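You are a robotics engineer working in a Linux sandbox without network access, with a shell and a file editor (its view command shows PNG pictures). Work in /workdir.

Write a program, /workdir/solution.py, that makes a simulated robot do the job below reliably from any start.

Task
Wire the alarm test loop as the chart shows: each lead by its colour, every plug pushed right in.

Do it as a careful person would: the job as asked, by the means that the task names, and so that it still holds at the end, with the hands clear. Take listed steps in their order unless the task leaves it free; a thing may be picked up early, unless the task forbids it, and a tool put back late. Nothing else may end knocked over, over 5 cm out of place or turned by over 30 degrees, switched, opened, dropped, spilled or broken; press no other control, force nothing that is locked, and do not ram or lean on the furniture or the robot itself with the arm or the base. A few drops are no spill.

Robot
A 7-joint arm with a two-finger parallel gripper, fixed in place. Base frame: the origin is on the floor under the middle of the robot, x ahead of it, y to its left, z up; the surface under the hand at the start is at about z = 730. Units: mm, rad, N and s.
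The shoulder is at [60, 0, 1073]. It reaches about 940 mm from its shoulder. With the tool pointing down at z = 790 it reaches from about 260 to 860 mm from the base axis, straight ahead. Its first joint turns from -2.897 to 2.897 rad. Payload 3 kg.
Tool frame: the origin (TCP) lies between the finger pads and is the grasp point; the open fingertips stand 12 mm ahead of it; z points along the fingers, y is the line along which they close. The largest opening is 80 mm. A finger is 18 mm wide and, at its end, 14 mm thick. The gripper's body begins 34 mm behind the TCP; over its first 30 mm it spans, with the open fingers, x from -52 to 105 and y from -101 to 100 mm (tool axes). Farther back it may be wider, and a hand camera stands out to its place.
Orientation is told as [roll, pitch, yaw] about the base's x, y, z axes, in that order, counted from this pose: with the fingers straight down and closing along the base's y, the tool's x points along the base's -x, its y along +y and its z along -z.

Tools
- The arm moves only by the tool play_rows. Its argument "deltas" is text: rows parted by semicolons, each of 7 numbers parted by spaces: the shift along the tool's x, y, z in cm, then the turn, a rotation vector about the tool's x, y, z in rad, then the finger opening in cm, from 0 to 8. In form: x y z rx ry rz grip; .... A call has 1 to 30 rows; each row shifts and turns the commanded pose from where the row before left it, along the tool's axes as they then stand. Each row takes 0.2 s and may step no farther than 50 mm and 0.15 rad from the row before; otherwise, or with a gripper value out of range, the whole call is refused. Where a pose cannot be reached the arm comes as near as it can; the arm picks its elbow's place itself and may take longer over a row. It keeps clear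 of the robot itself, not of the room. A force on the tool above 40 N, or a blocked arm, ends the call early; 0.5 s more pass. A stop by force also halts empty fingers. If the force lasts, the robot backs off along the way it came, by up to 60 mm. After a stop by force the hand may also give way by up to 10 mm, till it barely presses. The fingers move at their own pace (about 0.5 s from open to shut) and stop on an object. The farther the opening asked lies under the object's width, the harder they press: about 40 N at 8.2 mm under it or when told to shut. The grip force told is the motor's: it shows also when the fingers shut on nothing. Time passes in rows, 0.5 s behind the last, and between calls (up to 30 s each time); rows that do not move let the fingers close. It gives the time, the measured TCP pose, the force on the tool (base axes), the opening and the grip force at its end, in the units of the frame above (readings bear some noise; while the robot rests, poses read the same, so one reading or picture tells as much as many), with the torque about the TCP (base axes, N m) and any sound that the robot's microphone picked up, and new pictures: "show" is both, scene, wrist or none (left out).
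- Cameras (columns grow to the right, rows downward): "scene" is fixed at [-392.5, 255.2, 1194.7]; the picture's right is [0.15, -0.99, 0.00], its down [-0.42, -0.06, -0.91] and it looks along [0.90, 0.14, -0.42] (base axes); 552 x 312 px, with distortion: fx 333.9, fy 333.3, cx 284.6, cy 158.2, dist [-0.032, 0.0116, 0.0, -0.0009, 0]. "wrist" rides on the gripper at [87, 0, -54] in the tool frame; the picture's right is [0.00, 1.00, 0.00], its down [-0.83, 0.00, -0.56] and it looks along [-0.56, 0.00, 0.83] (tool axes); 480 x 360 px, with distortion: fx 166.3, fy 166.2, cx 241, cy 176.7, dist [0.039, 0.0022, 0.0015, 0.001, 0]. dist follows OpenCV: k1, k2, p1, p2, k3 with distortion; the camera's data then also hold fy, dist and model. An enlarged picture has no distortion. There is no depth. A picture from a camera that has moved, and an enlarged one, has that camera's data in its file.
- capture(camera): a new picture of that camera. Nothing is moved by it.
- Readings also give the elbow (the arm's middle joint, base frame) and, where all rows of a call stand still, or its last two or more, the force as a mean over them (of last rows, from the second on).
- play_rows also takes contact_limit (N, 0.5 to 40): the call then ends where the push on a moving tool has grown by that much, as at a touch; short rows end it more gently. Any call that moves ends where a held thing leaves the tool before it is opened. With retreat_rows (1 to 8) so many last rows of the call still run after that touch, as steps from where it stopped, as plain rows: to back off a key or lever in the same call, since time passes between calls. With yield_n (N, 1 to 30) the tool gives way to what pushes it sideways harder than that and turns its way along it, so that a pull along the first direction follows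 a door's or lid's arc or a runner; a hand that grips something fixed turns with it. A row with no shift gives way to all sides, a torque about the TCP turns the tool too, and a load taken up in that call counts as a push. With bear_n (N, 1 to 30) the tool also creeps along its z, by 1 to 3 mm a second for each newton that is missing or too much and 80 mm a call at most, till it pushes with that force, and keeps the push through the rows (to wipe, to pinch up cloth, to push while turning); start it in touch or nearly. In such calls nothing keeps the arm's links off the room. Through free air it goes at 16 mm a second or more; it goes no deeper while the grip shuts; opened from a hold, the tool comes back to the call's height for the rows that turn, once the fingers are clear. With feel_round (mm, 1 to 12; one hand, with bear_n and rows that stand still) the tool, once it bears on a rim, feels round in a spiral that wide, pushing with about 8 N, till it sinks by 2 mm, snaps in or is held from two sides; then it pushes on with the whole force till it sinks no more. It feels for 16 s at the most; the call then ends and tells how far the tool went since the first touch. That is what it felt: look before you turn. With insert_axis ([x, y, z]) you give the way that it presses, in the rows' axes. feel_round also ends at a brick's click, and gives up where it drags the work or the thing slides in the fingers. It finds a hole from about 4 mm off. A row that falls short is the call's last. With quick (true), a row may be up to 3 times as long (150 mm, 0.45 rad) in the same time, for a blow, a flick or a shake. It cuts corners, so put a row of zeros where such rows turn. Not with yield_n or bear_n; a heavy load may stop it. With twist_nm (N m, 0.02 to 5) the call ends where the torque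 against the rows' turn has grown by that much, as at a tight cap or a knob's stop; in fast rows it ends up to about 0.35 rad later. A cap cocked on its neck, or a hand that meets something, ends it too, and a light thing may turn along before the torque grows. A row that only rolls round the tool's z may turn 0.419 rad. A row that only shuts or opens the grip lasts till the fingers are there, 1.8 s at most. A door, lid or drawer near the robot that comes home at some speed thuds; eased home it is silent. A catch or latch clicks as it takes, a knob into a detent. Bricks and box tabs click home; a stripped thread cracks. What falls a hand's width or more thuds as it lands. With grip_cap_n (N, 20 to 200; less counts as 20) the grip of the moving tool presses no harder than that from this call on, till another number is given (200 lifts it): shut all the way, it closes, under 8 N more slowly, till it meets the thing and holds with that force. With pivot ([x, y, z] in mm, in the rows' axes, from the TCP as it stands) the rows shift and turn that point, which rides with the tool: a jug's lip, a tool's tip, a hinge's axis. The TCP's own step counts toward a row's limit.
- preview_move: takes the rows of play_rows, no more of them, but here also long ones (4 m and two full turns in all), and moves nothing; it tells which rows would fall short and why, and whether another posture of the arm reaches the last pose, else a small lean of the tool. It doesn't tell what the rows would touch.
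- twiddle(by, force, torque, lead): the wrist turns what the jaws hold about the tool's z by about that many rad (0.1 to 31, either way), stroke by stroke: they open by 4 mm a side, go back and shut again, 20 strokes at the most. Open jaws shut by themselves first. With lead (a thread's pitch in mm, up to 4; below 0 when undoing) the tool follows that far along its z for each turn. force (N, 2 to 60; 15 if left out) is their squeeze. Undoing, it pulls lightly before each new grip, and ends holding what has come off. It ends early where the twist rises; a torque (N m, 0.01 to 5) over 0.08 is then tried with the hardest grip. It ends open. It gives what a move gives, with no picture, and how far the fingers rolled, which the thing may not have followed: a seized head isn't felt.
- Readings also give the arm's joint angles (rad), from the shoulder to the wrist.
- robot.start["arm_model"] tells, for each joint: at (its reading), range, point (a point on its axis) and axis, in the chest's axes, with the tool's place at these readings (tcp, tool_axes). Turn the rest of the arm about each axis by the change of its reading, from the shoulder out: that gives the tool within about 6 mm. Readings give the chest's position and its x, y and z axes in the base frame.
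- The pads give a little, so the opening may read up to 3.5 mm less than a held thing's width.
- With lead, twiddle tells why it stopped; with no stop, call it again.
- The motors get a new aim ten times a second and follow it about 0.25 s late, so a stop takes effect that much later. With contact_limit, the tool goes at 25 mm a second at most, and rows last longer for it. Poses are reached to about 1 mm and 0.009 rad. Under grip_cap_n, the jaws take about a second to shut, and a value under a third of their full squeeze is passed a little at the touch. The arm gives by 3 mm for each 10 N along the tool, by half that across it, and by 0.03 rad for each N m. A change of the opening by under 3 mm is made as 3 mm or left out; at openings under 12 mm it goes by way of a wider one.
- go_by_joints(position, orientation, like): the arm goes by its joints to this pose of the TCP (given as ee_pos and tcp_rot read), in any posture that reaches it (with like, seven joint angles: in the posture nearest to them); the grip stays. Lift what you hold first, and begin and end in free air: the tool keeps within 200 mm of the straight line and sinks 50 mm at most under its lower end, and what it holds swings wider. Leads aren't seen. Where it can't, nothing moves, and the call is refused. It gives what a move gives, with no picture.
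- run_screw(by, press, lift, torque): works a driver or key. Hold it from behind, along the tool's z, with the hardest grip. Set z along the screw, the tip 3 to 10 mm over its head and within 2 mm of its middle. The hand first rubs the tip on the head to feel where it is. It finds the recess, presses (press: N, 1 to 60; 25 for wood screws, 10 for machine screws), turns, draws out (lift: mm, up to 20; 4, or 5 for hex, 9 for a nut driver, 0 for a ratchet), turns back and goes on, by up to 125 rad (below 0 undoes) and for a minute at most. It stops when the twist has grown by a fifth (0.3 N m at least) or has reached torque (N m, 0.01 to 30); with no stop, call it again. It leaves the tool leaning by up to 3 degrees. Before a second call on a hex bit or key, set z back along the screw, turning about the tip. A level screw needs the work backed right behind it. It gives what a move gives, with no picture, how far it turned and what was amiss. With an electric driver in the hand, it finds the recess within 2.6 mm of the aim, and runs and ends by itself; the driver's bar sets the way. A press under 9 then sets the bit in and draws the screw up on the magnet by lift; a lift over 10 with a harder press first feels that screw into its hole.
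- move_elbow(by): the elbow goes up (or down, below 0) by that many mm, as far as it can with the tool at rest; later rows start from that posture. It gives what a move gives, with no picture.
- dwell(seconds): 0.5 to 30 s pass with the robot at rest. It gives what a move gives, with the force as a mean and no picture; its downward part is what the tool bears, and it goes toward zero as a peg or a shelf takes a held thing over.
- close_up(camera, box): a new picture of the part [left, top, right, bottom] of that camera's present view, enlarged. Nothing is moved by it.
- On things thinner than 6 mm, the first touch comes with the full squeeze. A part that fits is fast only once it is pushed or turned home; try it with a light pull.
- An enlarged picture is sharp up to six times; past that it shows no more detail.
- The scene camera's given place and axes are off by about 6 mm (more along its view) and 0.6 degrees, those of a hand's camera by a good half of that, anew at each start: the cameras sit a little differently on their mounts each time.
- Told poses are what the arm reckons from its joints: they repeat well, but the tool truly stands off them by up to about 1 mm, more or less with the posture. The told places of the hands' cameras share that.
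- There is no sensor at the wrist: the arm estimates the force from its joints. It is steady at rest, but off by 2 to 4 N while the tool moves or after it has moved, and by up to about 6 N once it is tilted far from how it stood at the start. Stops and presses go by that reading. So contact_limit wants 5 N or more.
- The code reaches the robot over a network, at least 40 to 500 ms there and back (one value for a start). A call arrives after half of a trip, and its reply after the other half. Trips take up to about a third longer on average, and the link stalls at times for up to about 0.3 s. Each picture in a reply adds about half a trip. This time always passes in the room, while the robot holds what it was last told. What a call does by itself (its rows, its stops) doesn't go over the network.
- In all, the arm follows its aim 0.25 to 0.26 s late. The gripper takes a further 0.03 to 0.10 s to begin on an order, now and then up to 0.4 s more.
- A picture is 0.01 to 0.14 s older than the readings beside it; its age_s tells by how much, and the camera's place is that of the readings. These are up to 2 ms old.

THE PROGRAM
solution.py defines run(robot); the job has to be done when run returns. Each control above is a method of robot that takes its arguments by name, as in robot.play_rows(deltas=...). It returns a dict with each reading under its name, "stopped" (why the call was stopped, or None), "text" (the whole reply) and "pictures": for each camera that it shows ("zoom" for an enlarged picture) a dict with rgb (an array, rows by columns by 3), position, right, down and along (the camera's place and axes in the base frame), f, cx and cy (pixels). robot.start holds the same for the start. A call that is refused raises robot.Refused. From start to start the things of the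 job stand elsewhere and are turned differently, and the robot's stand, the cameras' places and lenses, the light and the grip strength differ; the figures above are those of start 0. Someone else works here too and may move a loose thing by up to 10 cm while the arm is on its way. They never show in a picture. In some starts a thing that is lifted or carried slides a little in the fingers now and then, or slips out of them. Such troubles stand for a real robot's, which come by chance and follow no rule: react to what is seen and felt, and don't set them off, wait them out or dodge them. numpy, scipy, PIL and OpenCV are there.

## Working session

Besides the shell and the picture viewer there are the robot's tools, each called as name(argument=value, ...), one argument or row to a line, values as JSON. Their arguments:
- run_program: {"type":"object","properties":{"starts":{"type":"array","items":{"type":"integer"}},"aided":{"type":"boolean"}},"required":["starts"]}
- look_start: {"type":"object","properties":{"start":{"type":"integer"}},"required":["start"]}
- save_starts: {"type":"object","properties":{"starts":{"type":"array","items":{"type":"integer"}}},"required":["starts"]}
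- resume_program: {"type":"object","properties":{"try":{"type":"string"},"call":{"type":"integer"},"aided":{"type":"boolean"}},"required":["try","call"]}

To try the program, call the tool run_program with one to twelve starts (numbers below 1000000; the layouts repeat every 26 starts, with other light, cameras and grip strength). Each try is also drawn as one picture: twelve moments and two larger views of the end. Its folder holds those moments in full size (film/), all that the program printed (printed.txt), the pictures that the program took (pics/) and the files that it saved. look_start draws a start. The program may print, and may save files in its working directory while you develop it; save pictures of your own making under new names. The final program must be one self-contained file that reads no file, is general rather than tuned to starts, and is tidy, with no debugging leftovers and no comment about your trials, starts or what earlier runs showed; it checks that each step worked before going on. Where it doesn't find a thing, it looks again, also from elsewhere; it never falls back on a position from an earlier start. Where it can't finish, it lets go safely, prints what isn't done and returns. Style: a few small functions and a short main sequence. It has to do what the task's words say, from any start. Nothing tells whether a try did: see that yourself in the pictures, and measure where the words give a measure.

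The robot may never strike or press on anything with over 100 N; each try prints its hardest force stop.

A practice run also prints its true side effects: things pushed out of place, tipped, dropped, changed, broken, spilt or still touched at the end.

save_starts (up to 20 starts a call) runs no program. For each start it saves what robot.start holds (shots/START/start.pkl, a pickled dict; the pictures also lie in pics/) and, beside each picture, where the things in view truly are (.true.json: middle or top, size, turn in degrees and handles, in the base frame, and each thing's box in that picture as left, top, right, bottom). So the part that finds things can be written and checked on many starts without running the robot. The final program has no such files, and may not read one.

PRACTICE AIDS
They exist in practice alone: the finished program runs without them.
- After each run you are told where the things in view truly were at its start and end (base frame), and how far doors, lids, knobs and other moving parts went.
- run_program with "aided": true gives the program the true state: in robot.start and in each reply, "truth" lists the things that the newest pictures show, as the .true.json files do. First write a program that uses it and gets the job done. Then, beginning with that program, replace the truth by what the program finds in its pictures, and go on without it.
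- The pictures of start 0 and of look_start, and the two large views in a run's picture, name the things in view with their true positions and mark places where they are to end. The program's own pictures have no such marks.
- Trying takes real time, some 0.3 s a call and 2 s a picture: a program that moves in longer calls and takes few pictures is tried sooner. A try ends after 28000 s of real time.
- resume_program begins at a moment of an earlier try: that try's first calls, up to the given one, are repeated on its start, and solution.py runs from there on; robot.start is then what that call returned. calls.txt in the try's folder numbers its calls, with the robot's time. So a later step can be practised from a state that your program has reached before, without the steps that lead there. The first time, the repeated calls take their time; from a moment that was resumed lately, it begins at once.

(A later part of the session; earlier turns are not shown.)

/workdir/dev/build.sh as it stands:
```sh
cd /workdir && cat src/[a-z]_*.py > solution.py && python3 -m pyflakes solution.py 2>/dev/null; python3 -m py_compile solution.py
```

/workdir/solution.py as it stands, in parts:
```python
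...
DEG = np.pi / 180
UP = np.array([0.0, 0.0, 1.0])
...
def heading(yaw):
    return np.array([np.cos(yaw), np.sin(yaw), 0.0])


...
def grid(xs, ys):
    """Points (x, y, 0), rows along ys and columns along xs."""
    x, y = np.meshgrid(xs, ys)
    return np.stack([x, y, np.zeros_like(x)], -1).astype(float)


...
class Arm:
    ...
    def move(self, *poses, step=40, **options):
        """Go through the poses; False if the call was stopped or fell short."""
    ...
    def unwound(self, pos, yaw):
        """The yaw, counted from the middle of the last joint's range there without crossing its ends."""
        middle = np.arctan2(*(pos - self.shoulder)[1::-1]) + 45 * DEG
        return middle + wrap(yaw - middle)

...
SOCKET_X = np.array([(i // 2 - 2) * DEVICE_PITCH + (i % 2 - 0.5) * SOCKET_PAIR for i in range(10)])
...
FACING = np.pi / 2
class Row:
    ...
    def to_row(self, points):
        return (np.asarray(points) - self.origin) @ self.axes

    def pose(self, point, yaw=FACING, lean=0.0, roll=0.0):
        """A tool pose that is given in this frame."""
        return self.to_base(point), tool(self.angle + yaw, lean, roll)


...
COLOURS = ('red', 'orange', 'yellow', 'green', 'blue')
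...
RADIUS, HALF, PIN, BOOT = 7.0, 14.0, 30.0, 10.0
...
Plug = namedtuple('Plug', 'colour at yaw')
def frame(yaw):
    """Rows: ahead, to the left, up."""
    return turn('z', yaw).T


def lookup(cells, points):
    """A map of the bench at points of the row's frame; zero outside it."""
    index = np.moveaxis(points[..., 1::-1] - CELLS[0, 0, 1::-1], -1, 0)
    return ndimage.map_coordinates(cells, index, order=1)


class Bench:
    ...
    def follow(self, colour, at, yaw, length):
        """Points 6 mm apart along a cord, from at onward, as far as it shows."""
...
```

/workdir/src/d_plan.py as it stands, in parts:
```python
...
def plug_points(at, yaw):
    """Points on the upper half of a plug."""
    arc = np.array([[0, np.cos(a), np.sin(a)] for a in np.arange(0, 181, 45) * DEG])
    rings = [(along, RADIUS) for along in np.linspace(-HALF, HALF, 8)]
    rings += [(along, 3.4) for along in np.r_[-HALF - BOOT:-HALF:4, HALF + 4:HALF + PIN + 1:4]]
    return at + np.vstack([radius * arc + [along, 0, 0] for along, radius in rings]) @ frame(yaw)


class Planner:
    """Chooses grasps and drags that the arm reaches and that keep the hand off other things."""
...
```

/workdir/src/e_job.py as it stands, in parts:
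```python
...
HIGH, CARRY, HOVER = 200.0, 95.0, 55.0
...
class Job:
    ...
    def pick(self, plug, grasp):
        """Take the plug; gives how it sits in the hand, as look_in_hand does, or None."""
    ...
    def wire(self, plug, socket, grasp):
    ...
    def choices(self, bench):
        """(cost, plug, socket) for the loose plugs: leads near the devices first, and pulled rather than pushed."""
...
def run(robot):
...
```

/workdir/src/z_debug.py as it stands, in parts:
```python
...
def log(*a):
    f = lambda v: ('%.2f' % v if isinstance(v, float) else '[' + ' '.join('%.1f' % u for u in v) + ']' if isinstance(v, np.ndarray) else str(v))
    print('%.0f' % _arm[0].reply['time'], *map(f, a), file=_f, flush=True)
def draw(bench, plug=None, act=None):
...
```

```bash
cd /workdir && cat src/d_plan.py src/z_debug.py
```

```text
# ---------------------------------------------------------------- room for the hand

Grasp = namedtuple('Grasp', 'cost at yaw lean roll opening')
Drag = namedtuple('Drag', 'cost at yaw lean shift')

DEEP, SHALLOW, PRESSING = 1.2, 4.6, 1.0
FINGER_ROOM = 7.0


def tip_drop(lean):
    """How far the lowest edge of the fingertips lies under the TCP."""
    return 12 * np.cos(lean) + 9 * np.sin(lean)


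def hold_point(lean):
    """Where along the barrel the TCP leaves the fingers room before the socket's face."""
    return HALF - FINGER_ROOM - 9 * np.cos(lean) - 12 * np.sin(lean)


def clearance(points, at, rot, opening):
    """How near the hand comes to the points. Its parts are boxes that reach back along the tool."""
    inner = opening / 2 if opening else -9
    back, front, near, far, tip = np.array([[-9, 9, inner, opening / 2 + 15, 12],
                                            [-11, 11, inner, opening / 2 + 32, -8],
                                            [-21, 21, -99, 101, -34],
                                            [-52, 0, -99, 22, -45],
                                            [0, 105, -99, 28, -46]]).T
    x, y, z = ((points - at) @ rot).T[..., None]
    return np.max([back - x, x - front, near - abs(y), abs(y) - far, z - tip], 0).min(initial=99)


def ridge(xs, profile):
    """Points of a (y, z) profile, drawn out along the row."""
    return np.array([(x, y, z) for x in xs for y, z in profile], float)


DEVICES = np.vstack([
    ridge(np.arange(-330, 331, 6), [(-4, 10), (0, 25), (0, 42), (0, 58), (14, 70), (14, 81), (40, 96), (40, 110)]),
    ridge(np.arange(230, 303, 6), [(18, 88), (25, 96), (32, 106)]),
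    ridge(np.arange(-540, -400, 6), [(-40, 15), (-40, 30), (-30, 44), (0, 44)])])


def plug_points(at, yaw):
    """Points on the upper half of a plug."""
    arc = np.array([[0, np.cos(a), np.sin(a)] for a in np.arange(0, 181, 45) * DEG])
    rings = [(along, RADIUS) for along in np.linspace(-HALF, HALF, 8)]
    rings += [(along, 3.4) for along in np.r_[-HALF - BOOT:-HALF:4, HALF + 4:HALF + PIN + 1:4]]
    return at + np.vstack([radius * arc + [along, 0, 0] for along, radius in rings]) @ frame(yaw)


class Planner:
    """Chooses grasps and drags that the arm reaches and that keep the hand off other things."""

    def __init__(self, arm, row, bench, chance):
        self.arm, self.row, self.bench, self.chance = arm, row, bench, chance
        seated = [plug_points([SOCKET_X[s], -HALF, SOCKET_HEIGHT], FACING) for s in bench.seated]
        self.fixed = np.vstack([DEVICES, CELLS[::4, ::4][bench.bulky[::4, ::4]] + 30 * UP, *seated])

    def loose(self, but=None):
        return np.vstack([np.zeros((0, 3))] + [plug_points(p.at, p.yaw) for p in self.bench.plugs if p is not but])

    def free(self, at, yaw, lean, roll, opening, margin=3.0):
        return (self.arm.within_reach(*self.row.pose(at, yaw, lean, roll))
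                and clearance(self.fixed, at, tool(yaw, lean, roll), opening) > margin)

    def roll_at(self, socket, lean):
        """The least roll with which a plug held at this lean can be pushed home, or None."""
        for roll in np.array([0, -8, 8, -14, -18, -22, -25]) * DEG:
            held = np.array([0, hold_point(lean) - HALF, DEEP + tip_drop(lean) - RADIUS])
            at = [SOCKET_X[socket], 0, SOCKET_HEIGHT] + turn('y', roll) @ held
            if self.free(at, FACING, lean, roll, 24, 2.0):
                return roll
        return None

    def cords_near(self, at, yaw, along, across):
        """The square millimetres of cord in a patch on both sides of a line."""
        return lookup(self.bench.cords, at + grid(along, np.r_[-across, across]) @ frame(yaw)).sum()

    def covered(self, plug):
        return (self.cords_near(plug.at, plug.yaw, np.arange(-12, 13), np.arange(0.5, 5)) > 12
                or self.cords_near(plug.at, plug.yaw, np.arange(HALF + 5, HALF + PIN - 3), np.array([0.5])) > 4)

    def grasp(self, plug, socket):
        """The best way to take the plug by its barrel so that it can go to the socket, or None."""
        if self.covered(plug):
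            return None
        near, options = np.vstack([self.loose(plug), plug_points(plug.at, plug.yaw)]), []
        near = near[np.linalg.norm(near - plug.at, axis=1) < 130]
        for lean in np.array([10, 15, 20, 25]) * DEG:
            roll = self.roll_at(socket, lean)
            if roll is None:
                continue
            for skew, opening in product(np.array([0, -12, 12, -24, 24, -36, 36]) * DEG, (21, 26, 32, 40)):
                yaw = plug.yaw + skew
                middle = plug.at + 7 * abs(skew) * heading(plug.yaw)
                cords = self.cords_near(middle, yaw, np.arange(-13, 12), np.arange(6, opening / 2 + 17))
                at = middle + hold_point(lean) * heading(yaw)
                at[2] = (SHALLOW if cords > 6 else DEEP) + tip_drop(lean)
                room = clearance(near, at, tool(yaw, lean), opening)
                if room > 1.8 and self.free(at, yaw, lean, 0, opening):
                    cost = (abs(skew) * 5 + lean * 5 + abs(roll) * 4 + opening * 0.02 + 0.4 * max(5 - room, 0)
                            + (cords > 6) * (0.6 + 2 * lean + 3 * abs(skew)) + cords * 0.004)
                    options.append(Grasp(cost, at, yaw, lean, roll, opening))
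        return min(options, key=lambda option: option.cost, default=None)

    def drag(self, plug, cord):
        """The best way to put the shut fingers on the plug's cord and draw it into the open, or None."""
        loose, holds = self.loose(), []
        for (count, point), yaw, (lean, inset) in product(enumerate(cord), np.arange(0, 181, 15) * DEG,
                                                          ((6 * DEG, 7), (14 * DEG, 4), (22 * DEG, 2.5), (22 * DEG, 6))):
            at = point - (12 * np.sin(lean) - 9 * np.cos(lean) + inset) * heading(yaw)
            at[2] = PRESSING + tip_drop(lean)
            if lookup(self.bench.masks[plug.colour], point[None])[0] > 0.5:
                patch = point + grid(np.arange(-inset - 2, 20 - inset), np.arange(-16, 17)) @ frame(yaw)
                strange = (lookup(self.bench.cords, patch) - lookup(self.bench.masks[plug.colour], patch)).clip(0).sum()
                cost = 0.5 * count + 3 * lean + abs(yaw - FACING) + 0.02 * strange + (lean > 0.3) * 0.4 * inset
                holds.append((cost + self.chance.random(), at, yaw, lean))
        for cost, at, yaw, lean in sorted(holds, key=lambda hold: hold[0]):
            if self.free(at + 2 * UP, yaw, lean, 0, 0, 2.5) and clearance(loose, at, tool(yaw, lean), 0) > 2:
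                ways = self.ways_out(plug, at, yaw, lean)
                if ways:
                    return Drag(cost, at, yaw, lean, min(ways, key=lambda way: way[0])[1])
        return None

    def ways_out(self, plug, at, yaw, lean):
        """(cost, shift) of the straight drags that are free from this hold."""
        others, ways = self.loose(plug), []
        for angle, length in product(np.arange(0, 360, 22.5) * DEG, (35, 55, 75, 95, 115, 135)):
            shift = length * heading(angle)
            goal, path = plug.at + shift, np.outer(np.linspace(0.2, 1, 5), shift)
            astray = np.linalg.norm(goal[:2] - np.clip(goal[:2], [-320, -215], [290, -128]))
            if astray > 60 or not all(self.free(at + 2 * UP + step, yaw, lean, 0, 0, 2.5) for step in path):
                continue
            swept = (path[:, None] + [at, plug.at, plug.at + 30 * heading(plug.yaw)]).reshape(-1, 1, 3)
            bumps = (np.linalg.norm((others - swept)[..., :2], axis=-1).min(0) < 18).sum()
            crowd = (np.linalg.norm((others - goal)[:, :2], axis=-1) < 36).sum()
            cords = self.cords_near(goal, plug.yaw, np.arange(-15, 45), np.arange(0.5, 25))
            ways.append((0.3 * astray + 0.02 * length + 0.02 * bumps + 0.05 * crowd + 0.004 * cords
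                         + 0.05 * max(shift @ heading(plug.yaw), 0) + self.chance.random(), shift))
        return ways


# debugging aids
import os, pickle
_n = [0]; _arm = []; _f = open('log.txt', 'w')
_init = Arm.__init__
def _i(self, robot): _arm.append(self); _init(self, robot)
Arm.__init__ = _i
def log(*a):
    f = lambda v: ('%.2f' % v if isinstance(v, float) else '[' + ' '.join('%.1f' % u for u in v) + ']' if isinstance(v, np.ndarray) else str(v))
    print('%.0f' % _arm[0].reply['time'], *map(f, a), file=_f, flush=True)
def draw(bench, plug=None, act=None):
    im = bench.rgb.copy(); P = lambda q: tuple(int(round(u)) for u in q[:2] - CELLS[0, 0, :2])
    for p in bench.plugs: cv2.line(im, P(p.at), P(p.at + 44 * heading(p.yaw)), (255, 0, 255), 1)
    if act is not None:
        o = getattr(act, 'opening', 0) / 2
        for s in (-1, 1):
            q = act.at + np.array([[-7, s * o, 0], [11, s * o, 0], [11, s * (o + 15), 0], [-7, s * (o + 15), 0]]) @ frame(act.yaw)
            cv2.polylines(im, [np.array([P(u) for u in q])], True, (255, 255, 255), 1)
        if hasattr(act, 'shift'): cv2.arrowedLine(im, P(act.at), P(act.at + act.shift), (255, 255, 255), 1)
    im = np.ascontiguousarray(im[::-1, :, ::-1]); cv2.putText(im, '%d t=%.0f' % (_n[0], _arm[0].reply['time']), (3, 280), 0, .6, (0, 255, 255), 2)
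    cv2.imwrite('b%02d.png' % _n[0], im); _n[0] += 1
_note = Arm.note
def _nt(self, reply):
    _note(self, reply)
    odd = {k: v for k, v in reply.items() if k.startswith('out of') or (k == 'stopped' and v) or (k == 'heard' and v != 'snap')}
    if odd: log('!!!', str(odd)[:260], self.pos, self.force)
Arm.note = _nt
```

```bash
cd /workdir && cat src/e_job.py
```

```text
# ---------------------------------------------------------------- the job

HIGH, CARRY, HOVER = 200.0, 95.0, 55.0
MOST_STEPS = 26


class Job:
    def __init__(self, robot):
        self.arm = Arm(robot)
        self.chance = np.random.default_rng(0)
        self.row = self.chart = self.white = None
        self.seated, self.stubborn = {}, set()

    # ------------------------------------------------------------ getting about

    def go(self, at, yaw=FACING, lean=0.0, roll=0.0, **options):
        return self.arm.move(self.row.pose(at, yaw, lean, roll), **options)

    def rise(self, height=HIGH):
        """Straight up, and back from the devices."""
        arm = self.arm
        pos, rot = arm.aim
        x, y, z = self.row.to_row(pos)
        if z < height - 1:
            arm.move((pos + UP * min(45, height - z), rot), (self.row.to_base([x, min(y, -70), height]), rot))

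    def fly(self, at, yaw=FACING, lean=0.0):
        """With an empty hand: up, across by the joints, and down to the pose."""
        self.rise()
        above = self.row.pose([at[0], min(at[1], -70), max(at[2], HIGH)], yaw, lean)
        if not (self.arm.swing_to(*above) or self.arm.move(above)):
            return False
        return at[2] >= HIGH or self.go(at, yaw, lean)

    # ------------------------------------------------------------ finding things

    def find_row(self):
        arm = self.arm
        for x, y, yaw in ((410, 380, 90), (300, 330, 90), (520, 330, 90), (450, 200, 45), (450, 0, 0), (410, -380, -90)):
            pose = np.array([x, y, BENCH_GUESS + 270]), tool(yaw * DEG, 10 * DEG)
            if arm.swing_to(*pose) or arm.move(pose):
                self.row = spot_row(arm.look(), yaw * DEG)
                if self.row and self.calibrate():
                    return True
        return False

    def calibrate(self):
        """Fit the row and the camera's mounting to views of the sockets, and feel for the bench top."""
        sightings = []
        for at, yaw, lean in (((-190, -80, 125), 135, 0), ((-190, -60, 90), 90, 0), ((-130, -80, 125), 45, 5),
                              ((130, -80, 125), 45, 15), ((150, -60, 100), 90, 25), ((130, -80, 125), 135, 5)):
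            if self.go(at, yaw * DEG, lean * DEG) if sightings else self.fly(at, yaw * DEG, lean * DEG):
                view = self.arm.look()
                sightings.append((view.picture, socket_marks(view, self.row, 9)))
        if sum(len(marks) for _, marks in sightings) < 15:
            return False
        self.row, self.arm.fix, misfit = fit_row(sightings, self.row, 3.0)
        log('row', self.row.numbers, self.arm.fix[:3], misfit)
        x, y, _, angle = self.row.numbers
        self.row, self.arm.fix, misfit = fit_row(sightings, Row(x, y, self.feel_bench(), angle), 0.01)
        log('row', self.row.numbers, self.arm.fix[:3], misfit)
        return misfit < 2

    def feel_bench(self):
        """The height of the bench top, from a light touch on a bare spot."""
        bench = self.survey()
        spots = CELLS[50:170:5, 300:700:5].reshape(-1, 3)
        spot = spots[lookup(ndimage.distance_transform_edt(sum(bench.masks) == 0), spots).argmax()]
        self.arm.jaws(0)
        if not self.fly(spot + 20 * UP):
            return self.row.origin[2]
        self.go(spot + 15 * UP)
        self.go(spot + 8.5 * UP, step=0.6)
        level = self.arm.pos[2] - 12
        log('touch', spot, level, self.arm.force)
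        self.go(spot + 40 * UP)
        return level if abs(level - self.row.origin[2]) < 3 else self.row.origin[2]

    def find_chart(self):
        for x, y, z, lean in ((0, -70, 260, 45), (0, -110, 230, 45), (60, -90, 300, 40), (-40, -130, 300, 50)):
            if self.fly((x, y, z), FACING, lean * DEG):
                self.chart = read_chart(self.arm.look([90, 20, 390, 245]), self.row)
                if self.chart:
                    return True
        return False

    def survey(self, aside=0):
        """Look over the whole bench; aside moves the viewpoints."""
        views, xs = [], [-275, -35, 205]
        if self.row.to_row(self.arm.pos)[0] > 0:
            xs.reverse()
        for x in xs:
            at = (x - aside, -95 - abs(aside), HIGH)
            self.go(at, lean=-10 * DEG) if views else self.fly(at, lean=-10 * DEG)
            views.append(self.arm.look([90, 0, 390, 225]))
        if self.white is None:
            self.white = np.median(views[1].rgb.reshape(-1, 3), axis=0)
        return Bench(views, self.row, self.white, dict(self.seated))

    def barrel_view(self, colour, point, zoom):
        view = self.arm.look_at(point, zoom)
        return view, paint(cv2.GaussianBlur(view.rgb, (0, 0), 1), self.white, DIMMEST * 0.1, 0.24) == colour

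    def look_again(self, plug):
        """The plug as it shows from close by, or None if it no longer lies there."""
        row = self.row
        view, mask = self.barrel_view(plug.colour, row.to_base(plug.at), 4.5)
        start = np.r_[plug.at[:2], plug.yaw]
        (x, y, yaw), filled = fit_barrel(view, mask, lambda p: (row.to_base([*p[:2], RADIUS]), heading(p[2] + row.angle)),
                                         [start], [2, 2, 0.08])
        log('again', np.r_[x, y, yaw] - start, filled)
        if filled < 0.8 or np.hypot(x - start[0], y - start[1]) > 12:
            return None
        return Plug(plug.colour, np.array([x, y, RADIUS]), yaw)

    def look_in_hand(self, colour, held):
        """The barrel's middle in the tool frame and the lean that makes it level, with the view."""
        pos, rot = self.arm.pos, self.arm.rot
        view, mask = self.barrel_view(colour, pos + rot @ (held[:3] + [-22, 0, 0]), 4.5)
        starts = [held + [x, 0, z, lean] for x, z, lean in product((0, -5, 5), (0, -3, 3), (0, -0.15, 0.15))]
        found, filled = fit_barrel(view, mask, lambda p: (pos + rot @ p[:3], rot @ [-np.cos(p[3]), 0, np.sin(p[3])]),
                                   starts, [1.5, 0.5, 1, 0.04])
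        log('in hand', found[:3], found[3] / DEG, 'was', held[:3], held[3] / DEG, filled)
        return (found if filled > 0.7 else None), view

    # ------------------------------------------------------------ handling

    def drag(self, drag):
        arm, aloft = self.arm, drag.at + HOVER * UP
        self.rise()
        arm.jaws(0)
        if self.fly(aloft, drag.yaw, drag.lean):
            self.go(drag.at + 12 * UP, drag.yaw, drag.lean)
            if self.go(drag.at, drag.yaw, drag.lean, step=4):
                log('pressing', self.row.to_row(arm.pos)[2] - tip_drop(drag.lean), arm.force)
                self.go(drag.at + drag.shift, drag.yaw, drag.lean, step=10)

    def pick(self, plug, grasp):
        """Take the plug; gives how it sits in the hand, as look_in_hand does, or None."""
        arm = self.arm
        self.rise()
        arm.jaws(grasp.opening)
        if not self.fly(grasp.at + HOVER * UP, grasp.yaw, grasp.lean):
            return None
        seen = self.look_again(plug)
        if seen is None:
            return None
        at = grasp.at + seen.at - plug.at
        yaw = grasp.yaw + np.clip(wrap(seen.yaw - plug.yaw), -0.06, 0.06)
        if not (self.go(at + 18 * UP, yaw, grasp.lean) and self.go(at, yaw, grasp.lean, step=6)):
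            return None
        log('down', self.row.to_row(arm.pos) - at, arm.force)
        arm.jaws(0)
        log('gap', arm.gap)
        if not 11 < arm.gap < 14.2:
            arm.jaws(grasp.opening)
            return None
        ahead = -hold_point(grasp.lean) * heading(0) + (RADIUS - self.row.to_row(arm.pos)[2]) * UP
        return np.r_[tool(0, grasp.lean).T @ ahead, grasp.lean]

    def poised(self, target, held, roll, depth):
        """The pose that holds the plug level, its tip that deep in the socket at target."""
        rot = tool(self.row.angle + FACING, held[3], roll)
        return target + (depth - HALF - PIN) * self.row.inward - rot @ held[:3], rot

    def carry(self, grasp, socket, held):
        arm, row = self.arm, self.row
        start = row.to_row(arm.aim[0])
        yaw = arm.unwound(arm.pos, grasp.yaw + row.angle) - row.angle
        before = self.poised(row.sockets[socket], held, grasp.roll, -40)
        lifted = np.r_[(start - 12 * heading(yaw))[:2], CARRY]
        over = np.r_[row.to_row(before[0])[:2], CARRY]
        path = [row.pose(lifted + (over - lifted) * t, yaw + (FACING - yaw) * t, grasp.lean, 0) for t in (0, 1 / 3, 2 / 3, 1)]
        return arm.move(*path, before, step=18) and arm.gap > 11

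    def insert(self, colour, socket, held, roll):
        """Line the held plug up with the socket and push it home."""
        arm, row = self.arm, self.row
        for _ in range(3):
            held, view = self.look_in_hand(colour, held)
            if held is None:
                return False
            seen = see_socket(view, row, socket, 4)
            target = row.sockets[socket] if seen is None else seen
            log('socket', None if seen is None else seen - row.sockets[socket])
            if self.enter(target, held, roll) and self.push_home(row.to_row(arm.pos + arm.rot @ held[:3])[1] + HALF):
                return True
            if not arm.move((arm.pos - 3 * row.inward, arm.aim[1]), self.poised(target, held, roll, -40), step=10):
                return False
        return False

    def enter(self, target, held, roll):
        """Bring the pin into the hole; feel for it if it meets the rim."""
        arm, inward = self.arm, self.row.inward

        def depth():
            return (arm.pos + arm.rot @ held[:3] - target) @ inward + HALF + PIN

        arm.move(self.poised(target, held, roll, -5), step=12)
        arm.move(self.poised(target, held, roll, 8), step=1.5)
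        log('entered', depth(), arm.force)
        if depth() < 5.5:
            arm.move(self.poised(target, held, roll, -1), step=3)
            arm.move(arm.aim, arm.aim, bear_n=12, feel_round=5, insert_axis=(arm.aim[1].T @ inward).tolist())
            arm.aim = arm.pos, arm.rot
            log('felt', depth(), arm.force, arm.reply['stopped'], arm.reply.get('heard'))
        return depth() > 5.5

    def push_home(self, front):
        """Push the held plug, whose barrel's front is at this y, till it snaps in."""
        arm, inward = self.arm, self.row.inward
        start, rot = arm.aim
        start = start + ((arm.pos - start) @ inward) * inward
        for beyond in (6, 9, 12):
            moved = arm.move((start + (beyond - front) * inward, rot), step=3)
            short = -front - (arm.pos - start) @ inward
            log('push', beyond, short, arm.force, arm.reply.get('heard'), arm.reply['stopped'])
            if 'snap' in str(arm.reply.get('heard')):
                return True
            if not moved or -arm.force @ inward > 28:
                break
        return False

    def let_go(self):
        """Take the load off, then open."""
        arm = self.arm
        arm.move((arm.pos, arm.aim[1]))
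        arm.jaws(24)

    def put_down(self):
        """Lay what the hand holds on the open bench."""
        if self.arm.opening == 0 and self.arm.gap > 3:
            x = np.clip(self.row.to_row(self.arm.pos)[0], -280, 250)
            self.rise(CARRY)
            self.go((x, -130, CARRY), lean=10 * DEG, step=18)
            self.go((x, -130, 24), lean=10 * DEG, step=10)
            self.arm.jaws(30)

    def wire(self, plug, socket, grasp):
        held = self.pick(plug, grasp)
        if held is not None and self.carry(grasp, socket, held) and self.insert(plug.colour, socket, held, grasp.roll):
            self.seated[socket] = plug.colour
            self.let_go()
            return True
        log('failed', self.arm.reply['stopped'])
        self.put_down()
        return False

    # ------------------------------------------------------------ choosing

    def choices(self, bench):
        """(cost, plug, socket) for the loose plugs: leads near the devices first, and pulled rather than pushed."""
        for colour in range(len(COLOURS)):
            sockets = [s for s, c in enumerate(self.chart) if c == colour and s not in self.seated]
            plugs = sorted((p for p in bench.plugs if p.colour == colour), key=lambda p: p.at[0])
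            for plug in plugs:
                if len(sockets) == 1:
                    yield -10, plug, sockets[0]
                    continue
                other = plugs[0] if plug is not plugs[0] else plugs[-1]
                socket = sockets[int(plug.at[0] > other.at[0] if other is not plug else np.cos(plug.yaw) > 0)]
                span = np.linalg.norm(other.at[:2] - [SOCKET_X[socket], -100])
                yield -(plug.at[1] + other.at[1]) / 12 + max(370 - span, 0) / 15, plug, socket

    def step(self, bench):
        """Wire one plug, or draw one into the open; False if there is nothing to be done."""
        planner, options = Planner(self.arm, self.row, bench, self.chance), []
        for cost, plug, socket in self.choices(bench):
            grasp = None if socket in self.stubborn else planner.grasp(plug, socket)
            options.append((cost + (grasp.cost if grasp else 8), plug, socket, grasp))
        for _, plug, socket, grasp in sorted(options, key=lambda option: option[0]):
            if grasp:
                log('WIRE', COLOURS[plug.colour], socket, plug.at, plug.yaw / DEG, grasp.at, np.array(grasp[2:5]) / DEG, grasp.opening)
                draw(bench, plug, grasp)
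                if not self.wire(plug, socket, grasp):
                    self.stubborn.add(socket)
                return True
            boot = plug.at - (HALF + BOOT) * heading(plug.yaw)
            drag = planner.drag(plug, bench.follow(plug.colour, boot, plug.yaw + np.pi, 150))
            self.stubborn.discard(socket)
            if drag:
                log('DRAG', COLOURS[plug.colour], plug.at, plug.yaw / DEG, drag.at, np.array(drag[2:4]) / DEG, drag.shift)
                draw(bench, plug, drag)
                self.drag(drag)
                return True
        return False


def run(robot):
    job = Job(robot)
    if not (job.find_row() and job.find_chart()):
        print('Not done: the sockets or the chart could not be made out.')
        return
    for _ in range(MOST_STEPS):
        bench = job.survey()
        if len(job.seated) == len(job.chart) or not job.step(bench):
            break
    draw(bench)
    job.rise()
    print('seated', sorted(job.seated))
```

```bash
cd /workdir && ls; ls runs | tail -20; ls runs/017_start4 runs/017_start4/film; ls shots | head -40; cat dev/sum.py dev/mont.py dev/ld.py
```

```text
__pycache__
dev
pics
runs
shots
solution.py
src
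start0
012_start13
012_start14
012_start2
012_start3
012_start4
012_start6
012_start7
012_start8
012_start9
013_start2
014_start2
015_start2
016_start10
016_start4
017_start0
017_start1
017_start2
017_start3
017_start4
017_start5
runs/017_start4:
b00.png
b01.png
b02.png
b03.png
b04.png
b05.png
b06.png
b07.png
b08.png
b09.png
b10.png
b11.png
b12.png
b13.png
b14.png
b15.png
b16.png
b17.png
b18.png
b19.png
b20.png
b21.png
b22.png
b23.png
calls.txt
film
film.png
pics
printed.txt
solution.py

runs/017_start4/film:
00_0s.png
01_36s.png
02_57s.png
03_93s.png
04_133s.png
05_194s.png
06_242s.png
07_336s.png
08_463s.png
09_605s.png
10_675s.png
11_770s.png
0
1
10
11
12
13
14
15
16
17
18
19
2
20
21
22
23
24
25
3
4
5
6
7
8
9
import sys,glob,re
for d in sorted(glob.glob(f'/workdir/runs/{sys.argv[1]}_start*'),key=lambda d:int(d.split('start')[-1])):
    L=((open(d+'/log.txt').read() if glob.glob(d+'/log.txt') else '')+open(d+'/printed.txt').read()).replace('the force on the tool passed its limit','F').replace('(the readings are from after the stop); the commanded pose is now the measured one','').split('\n')
    c=lambda w:sum(w in l for l in L)
    print(d.split('/')[-1],'wire',c('WIRE'),'drag',c('DRAG'),'fail',c('failed'),'felt',c('felt'),'odd',c('!!!'),'|',[l for l in L if l][-1][:110])
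    if len(sys.argv)>2:
        for l in L:
            if re.search(sys.argv[2],l): print('    ',l[:230])
import sys, cv2, numpy as np
out=sys.argv[1]; n=int(sys.argv[2]); sc=float(sys.argv[3])
L=[]
for f in sys.argv[4:]:
    im=cv2.imread(f)
    if im is None: print('missing',f); continue
    im=cv2.resize(im,None,fx=sc,fy=sc,interpolation=cv2.INTER_CUBIC if sc>1 else cv2.INTER_AREA)
    cv2.putText(im,'/'.join(f.split('/')[-3:]).replace('runs/','').replace('pics/','').replace('.png',''),(3,12),0,0.42,(0,255,255),1); L.append(im)
H=max(i.shape[0] for i in L); W=max(i.shape[1] for i in L)
L=[np.pad(i,((0,H-i.shape[0]),(0,W-i.shape[1]),(0,0))) for i in L]
L+= [np.zeros_like(L[0])]*((-len(L))%n)
cv2.imwrite(out,np.vstack([np.hstack(L[i:i+n]) for i in range(0,len(L),n)]))
import pickle, json, glob, sys
for f in sorted(glob.glob('/workdir/src/[a-y]_*.py')): exec(open(f).read())
def truth(n):
    T={}
    for c in ('scene','wrist'):
        for t in json.load(open(f'/workdir/shots/{n}/pics/000_{c}.true.json'))['things']:
            T[(t['name'],tuple(t['centre']))]=t
    return list(T.values())
def keep(s):
    k=pickle.load(open(glob.glob(f'/workdir/runs/012_start{s}/keep.pkl')[0],'rb'))
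    return k, Row(*k['row'])
SS=(1,2,3,4,6,7,8,9,10,11,13,14)
```

View /workdir/start0/pics/000_scene.png

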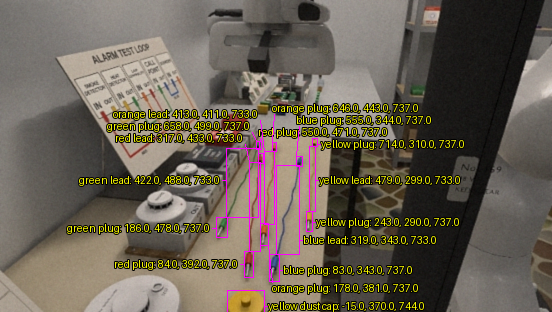

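```bash
cd /workdir && python3 dev/mont.py dev/m.png 2 1.0 runs/017_start[0-5]/b00.png && python3 dev/mont.py dev/m2.png 3 0.72 runs/017_start4/b*.png
```

```text
(no output)
```

View /workdir/dev/m.png

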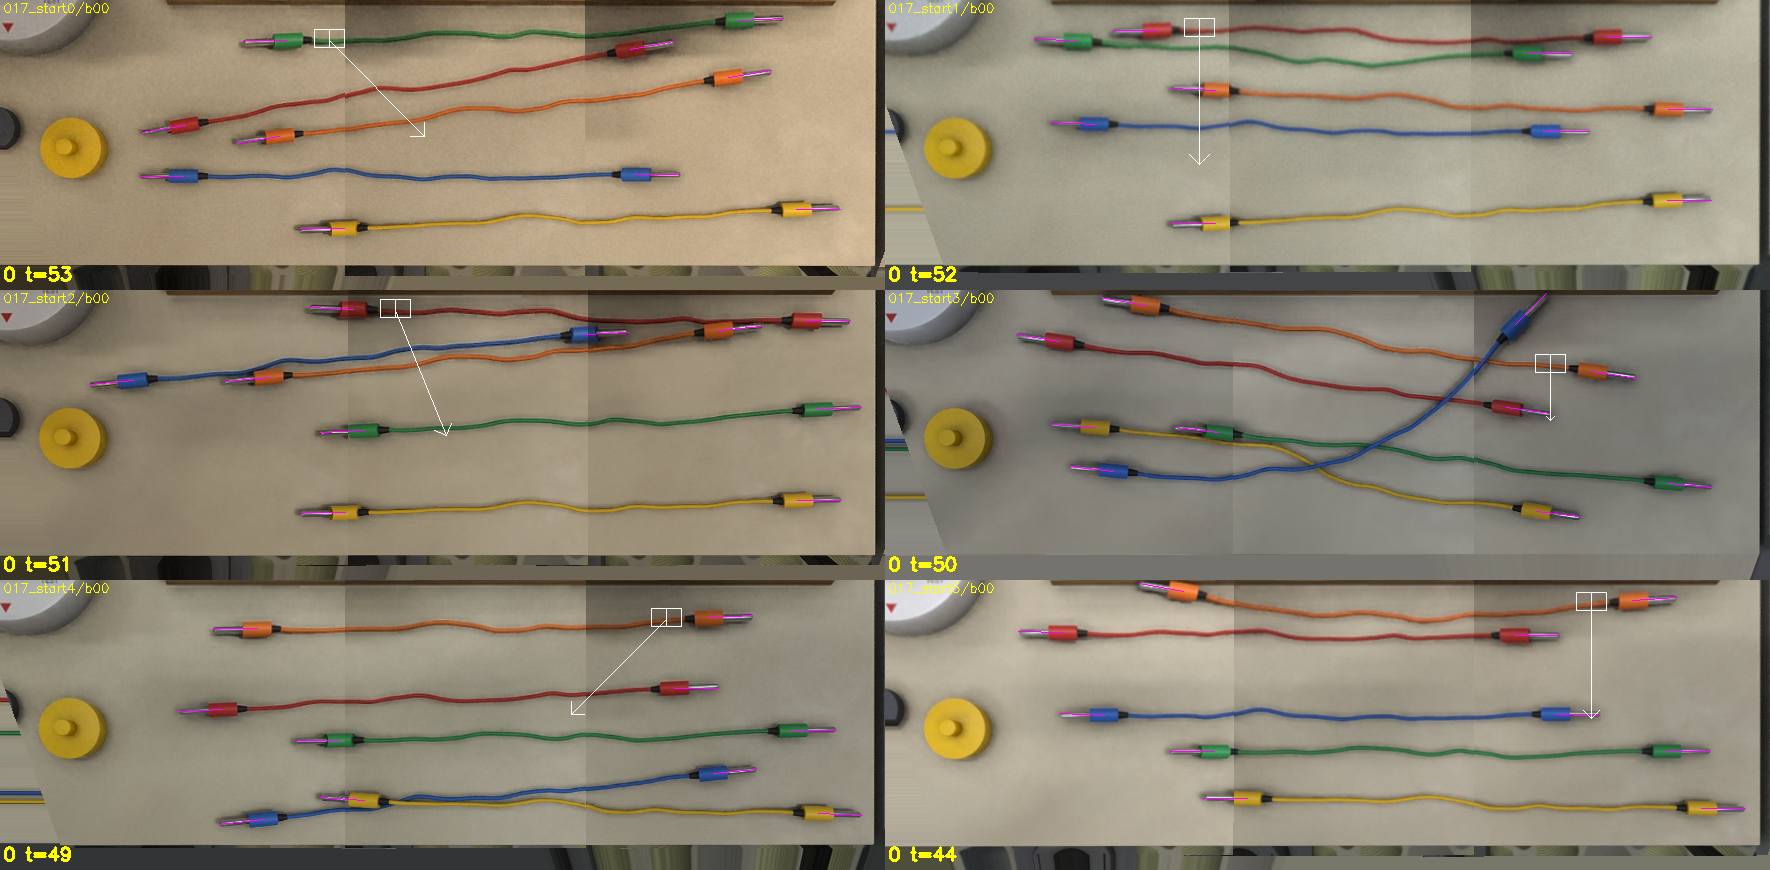

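View /workdir/dev/m2.png

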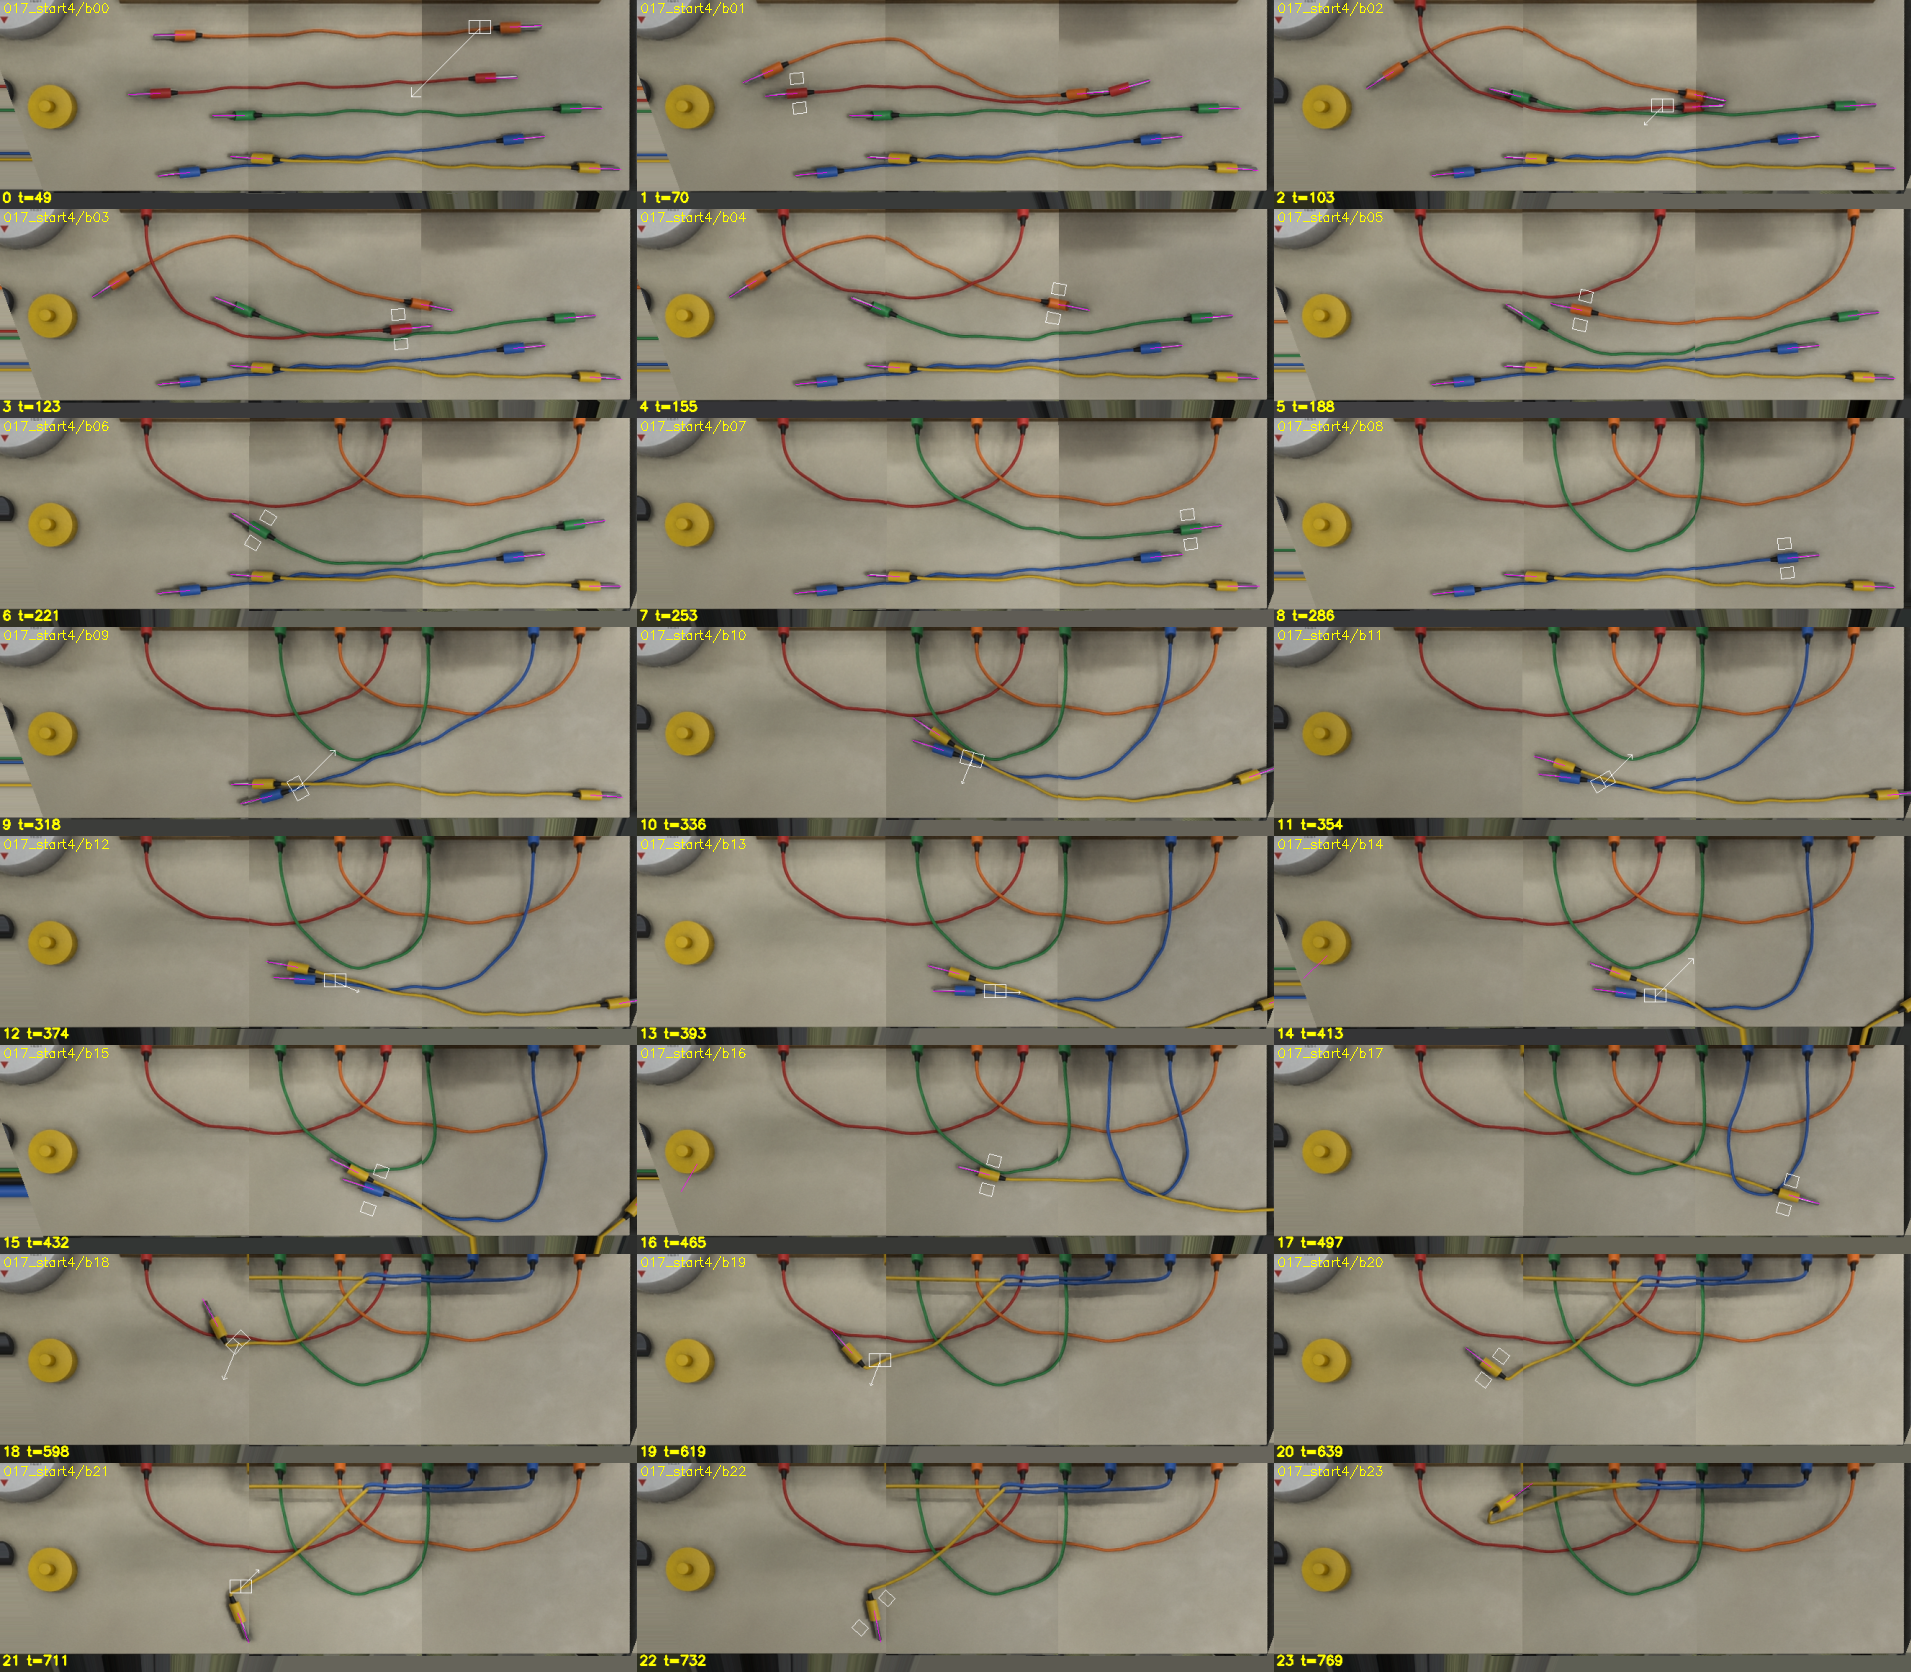

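```bash
cd /workdir && cp -r src dev/src_017 && python3 - <<'E'
import re
p='src/d_plan.py'; s=open(p).read()
s=s.replace('''    def drag(self, plug, cord):''','''    def landing(self, colour, socket):
        """(cost, Plug): where the far plug of a lead that starts at the socket is best laid."""
        others = [plug_points(p.at, p.yaw)[::3] for p in self.bench.plugs if p.colour != colour]
        others, cords = np.vstack([np.full((1, 3), 999)] + others), self.bench.cords * (1 - self.bench.masks[colour])
        options = []
        for side, y, span in product((-1, 1), range(-130, -216, -6), (400, 380, 360, 340)):
            ray = np.array([side * np.sqrt(span ** 2 - (y + 38) ** 2), y + 38, 0])
            at, yaw = ray + [SOCKET_X[socket], -38, RADIUS], np.arctan2(ray[1], ray[0])
            if -300 < at[0] < 290:
                room = np.linalg.norm((others - at - 10 * heading(yaw))[:, :2], axis=1).min()
                under = lookup(cords, at + grid(np.arange(-24, 30, 2), np.arange(-24, 25, 2)) @ frame(yaw)).mean()
                cost = 0.1 * max(70 - room, 0) + 10 * under + 0.01 * (400 - span) + 0.01 * abs(y + 170)
                options.append((cost + 0.3 * self.chance.random(), Plug(colour, at, yaw)))
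        return min(options, key=lambda option: option[0], default=(99, None))

    def drag(self, plug, cord):''')
open(p,'w').write(s)

p='src/e_job.py'; s=open(p).read()
s=s.replace("HIGH, CARRY, HOVER = 200.0, 95.0, 55.0","HOIST, HIGH, CARRY, HOVER = 500.0, 200.0, 95.0, 55.0")
s=s.replace('''    def carry(self, grasp, socket, held):
        arm, row = self.arm, self.row
        start = row.to_row(arm.aim[0])
        yaw = arm.unwound(arm.pos, grasp.yaw + row.angle) - row.angle
''','''    def lay_out(self, grasp, socket, landing):
        """Lift the held lead clear of all others, then lay it on top, its far plug at the landing."""
        arm, row = self.arm, self.row
        start = row.to_row(arm.aim[0])
        yaw = arm.unwound(arm.pos, grasp.yaw + row.angle) - row.angle
        above = np.array([np.clip(start[0], -220, 130), -110, HOIST])
        way = heading(landing.yaw + np.pi)
        foot = (landing.at - (HALF + PIN) * way) * [1, 1, 0] + [0, 55, 0]
        up = [row.pose(start + 60 * UP, yaw, grasp.lean)]
        up += [row.pose(start + 60 * UP + (above - start - 60 * UP) * t, yaw + (FACING - yaw) * t, grasp.lean) for t in (1 / 3, 2 / 3, 1)]
        ok = arm.move(*up, step=25)
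        log('hoisted', arm.force, arm.gap); snap(arm)
        ok = ok and arm.move(row.pose(foot + HOIST * UP, FACING, 25 * DEG), step=20)
        log('over', arm.force, landing.at, landing.yaw / DEG); snap(arm)
        down = [foot + along * way + [0, aside, height] for along, aside, height in ((0, 0, 470), (30, 0, 440), (120, -15, 380), (250, -60, 260))]
        return ok and arm.move(*[row.pose(at, FACING, 25 * DEG) for at in down], step=18)

    def carry(self, grasp, socket, held):
        arm, row = self.arm, self.row
        start = row.to_row(arm.aim[0])
        yaw = arm.unwound(arm.pos, np.arctan2(-arm.rot[0, 1], arm.rot[1, 1])) - row.angle
''')
s=s.replace("lifted = np.r_[(start - 12 * heading(yaw))[:2], CARRY]","lifted = np.r_[(start - 12 * heading(yaw))[:2], max(start[2], CARRY)]")
s=s.replace('''    def wire(self, plug, socket, grasp):
        held = self.pick(plug, grasp)
        if held is not None and self.carry(''','''    def wire(self, plug, socket, grasp, landing):
        held = self.pick(plug, grasp)
        if held is not None and (landing is None or self.lay_out(grasp, socket, landing)) and self.carry(''')
a=s.index("    def choices(self, bench):"); b=s.index("def run(robot):")
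s=s[:a]+'''    def choices(self, planner):
        """(cost, plug, socket, landing) for the loose plugs: a begun lead first, then those near the devices."""
        for colour in range(len(COLOURS)):
            sockets = [s for s, c in enumerate(self.chart) if c == colour and s not in self.seated]
            plugs = [p for p in planner.bench.plugs if p.colour == colour]
            for socket in sockets:
                cost, landing = planner.landing(colour, socket) if len(sockets) == 2 else (-30, None)
                for plug in plugs:
                    yield 0.3 * cost - np.mean([p.at[1] for p in plugs]) / 12, plug, socket, landing

    def step(self, bench):
        """Wire one plug, or draw one into the open; False if there is nothing to be done."""
        planner, options = Planner(self.arm, self.row, bench, self.chance), []
        for cost, plug, socket, landing in self.choices(planner):
            grasp = planner.grasp(plug, socket)
            options.append((cost + (grasp.cost if grasp else 8 - plug.at[1] / -100), plug, socket, grasp, landing))
        for _, plug, socket, grasp, landing in sorted(options, key=lambda option: option[0]):
            if grasp:
                log('WIRE', COLOURS[plug.colour], socket, plug.at, plug.yaw / DEG, grasp.at, np.array(grasp[2:5]) / DEG, grasp.opening)
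                draw(bench, plug, grasp, landing)
                self.wire(plug, socket, grasp, landing)
                return True
            boot = plug.at - (HALF + BOOT) * heading(plug.yaw)
            drag = planner.drag(plug, bench.follow(plug.colour, boot, plug.yaw + np.pi, 150))
            if drag:
                log('DRAG', COLOURS[plug.colour], plug.at, plug.yaw / DEG, drag.at, np.array(drag[2:4]) / DEG, drag.shift)
                draw(bench, plug, drag)
                self.drag(drag)
                return True
        return False


'''+s[b:]
s=s.replace("MOST_STEPS = 26","MOST_STEPS = 7")
open(p,'w').write(s)

p='src/z_debug.py'; s=open(p).read()
s=s.replace("def draw(bench, plug=None, act=None):","def snap(arm): arm.robot.capture(camera='scene')\ndef draw(bench, plug=None, act=None, landing=None):")
s=s.replace("    if act is not None:\n","    if landing is not None: cv2.line(im, P(landing.at), P(landing.at + 44 * heading(landing.yaw)), (0, 255, 255), 1); cv2.circle(im, P(landing.at), 8, (0, 255, 255), 1)\n    if act is not None:\n")
open(p,'w').write(s)
E
sh dev/build.sh && python3 -c "import ast;ast.parse(open('solution.py').read())"
```

```text
(no output)
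```

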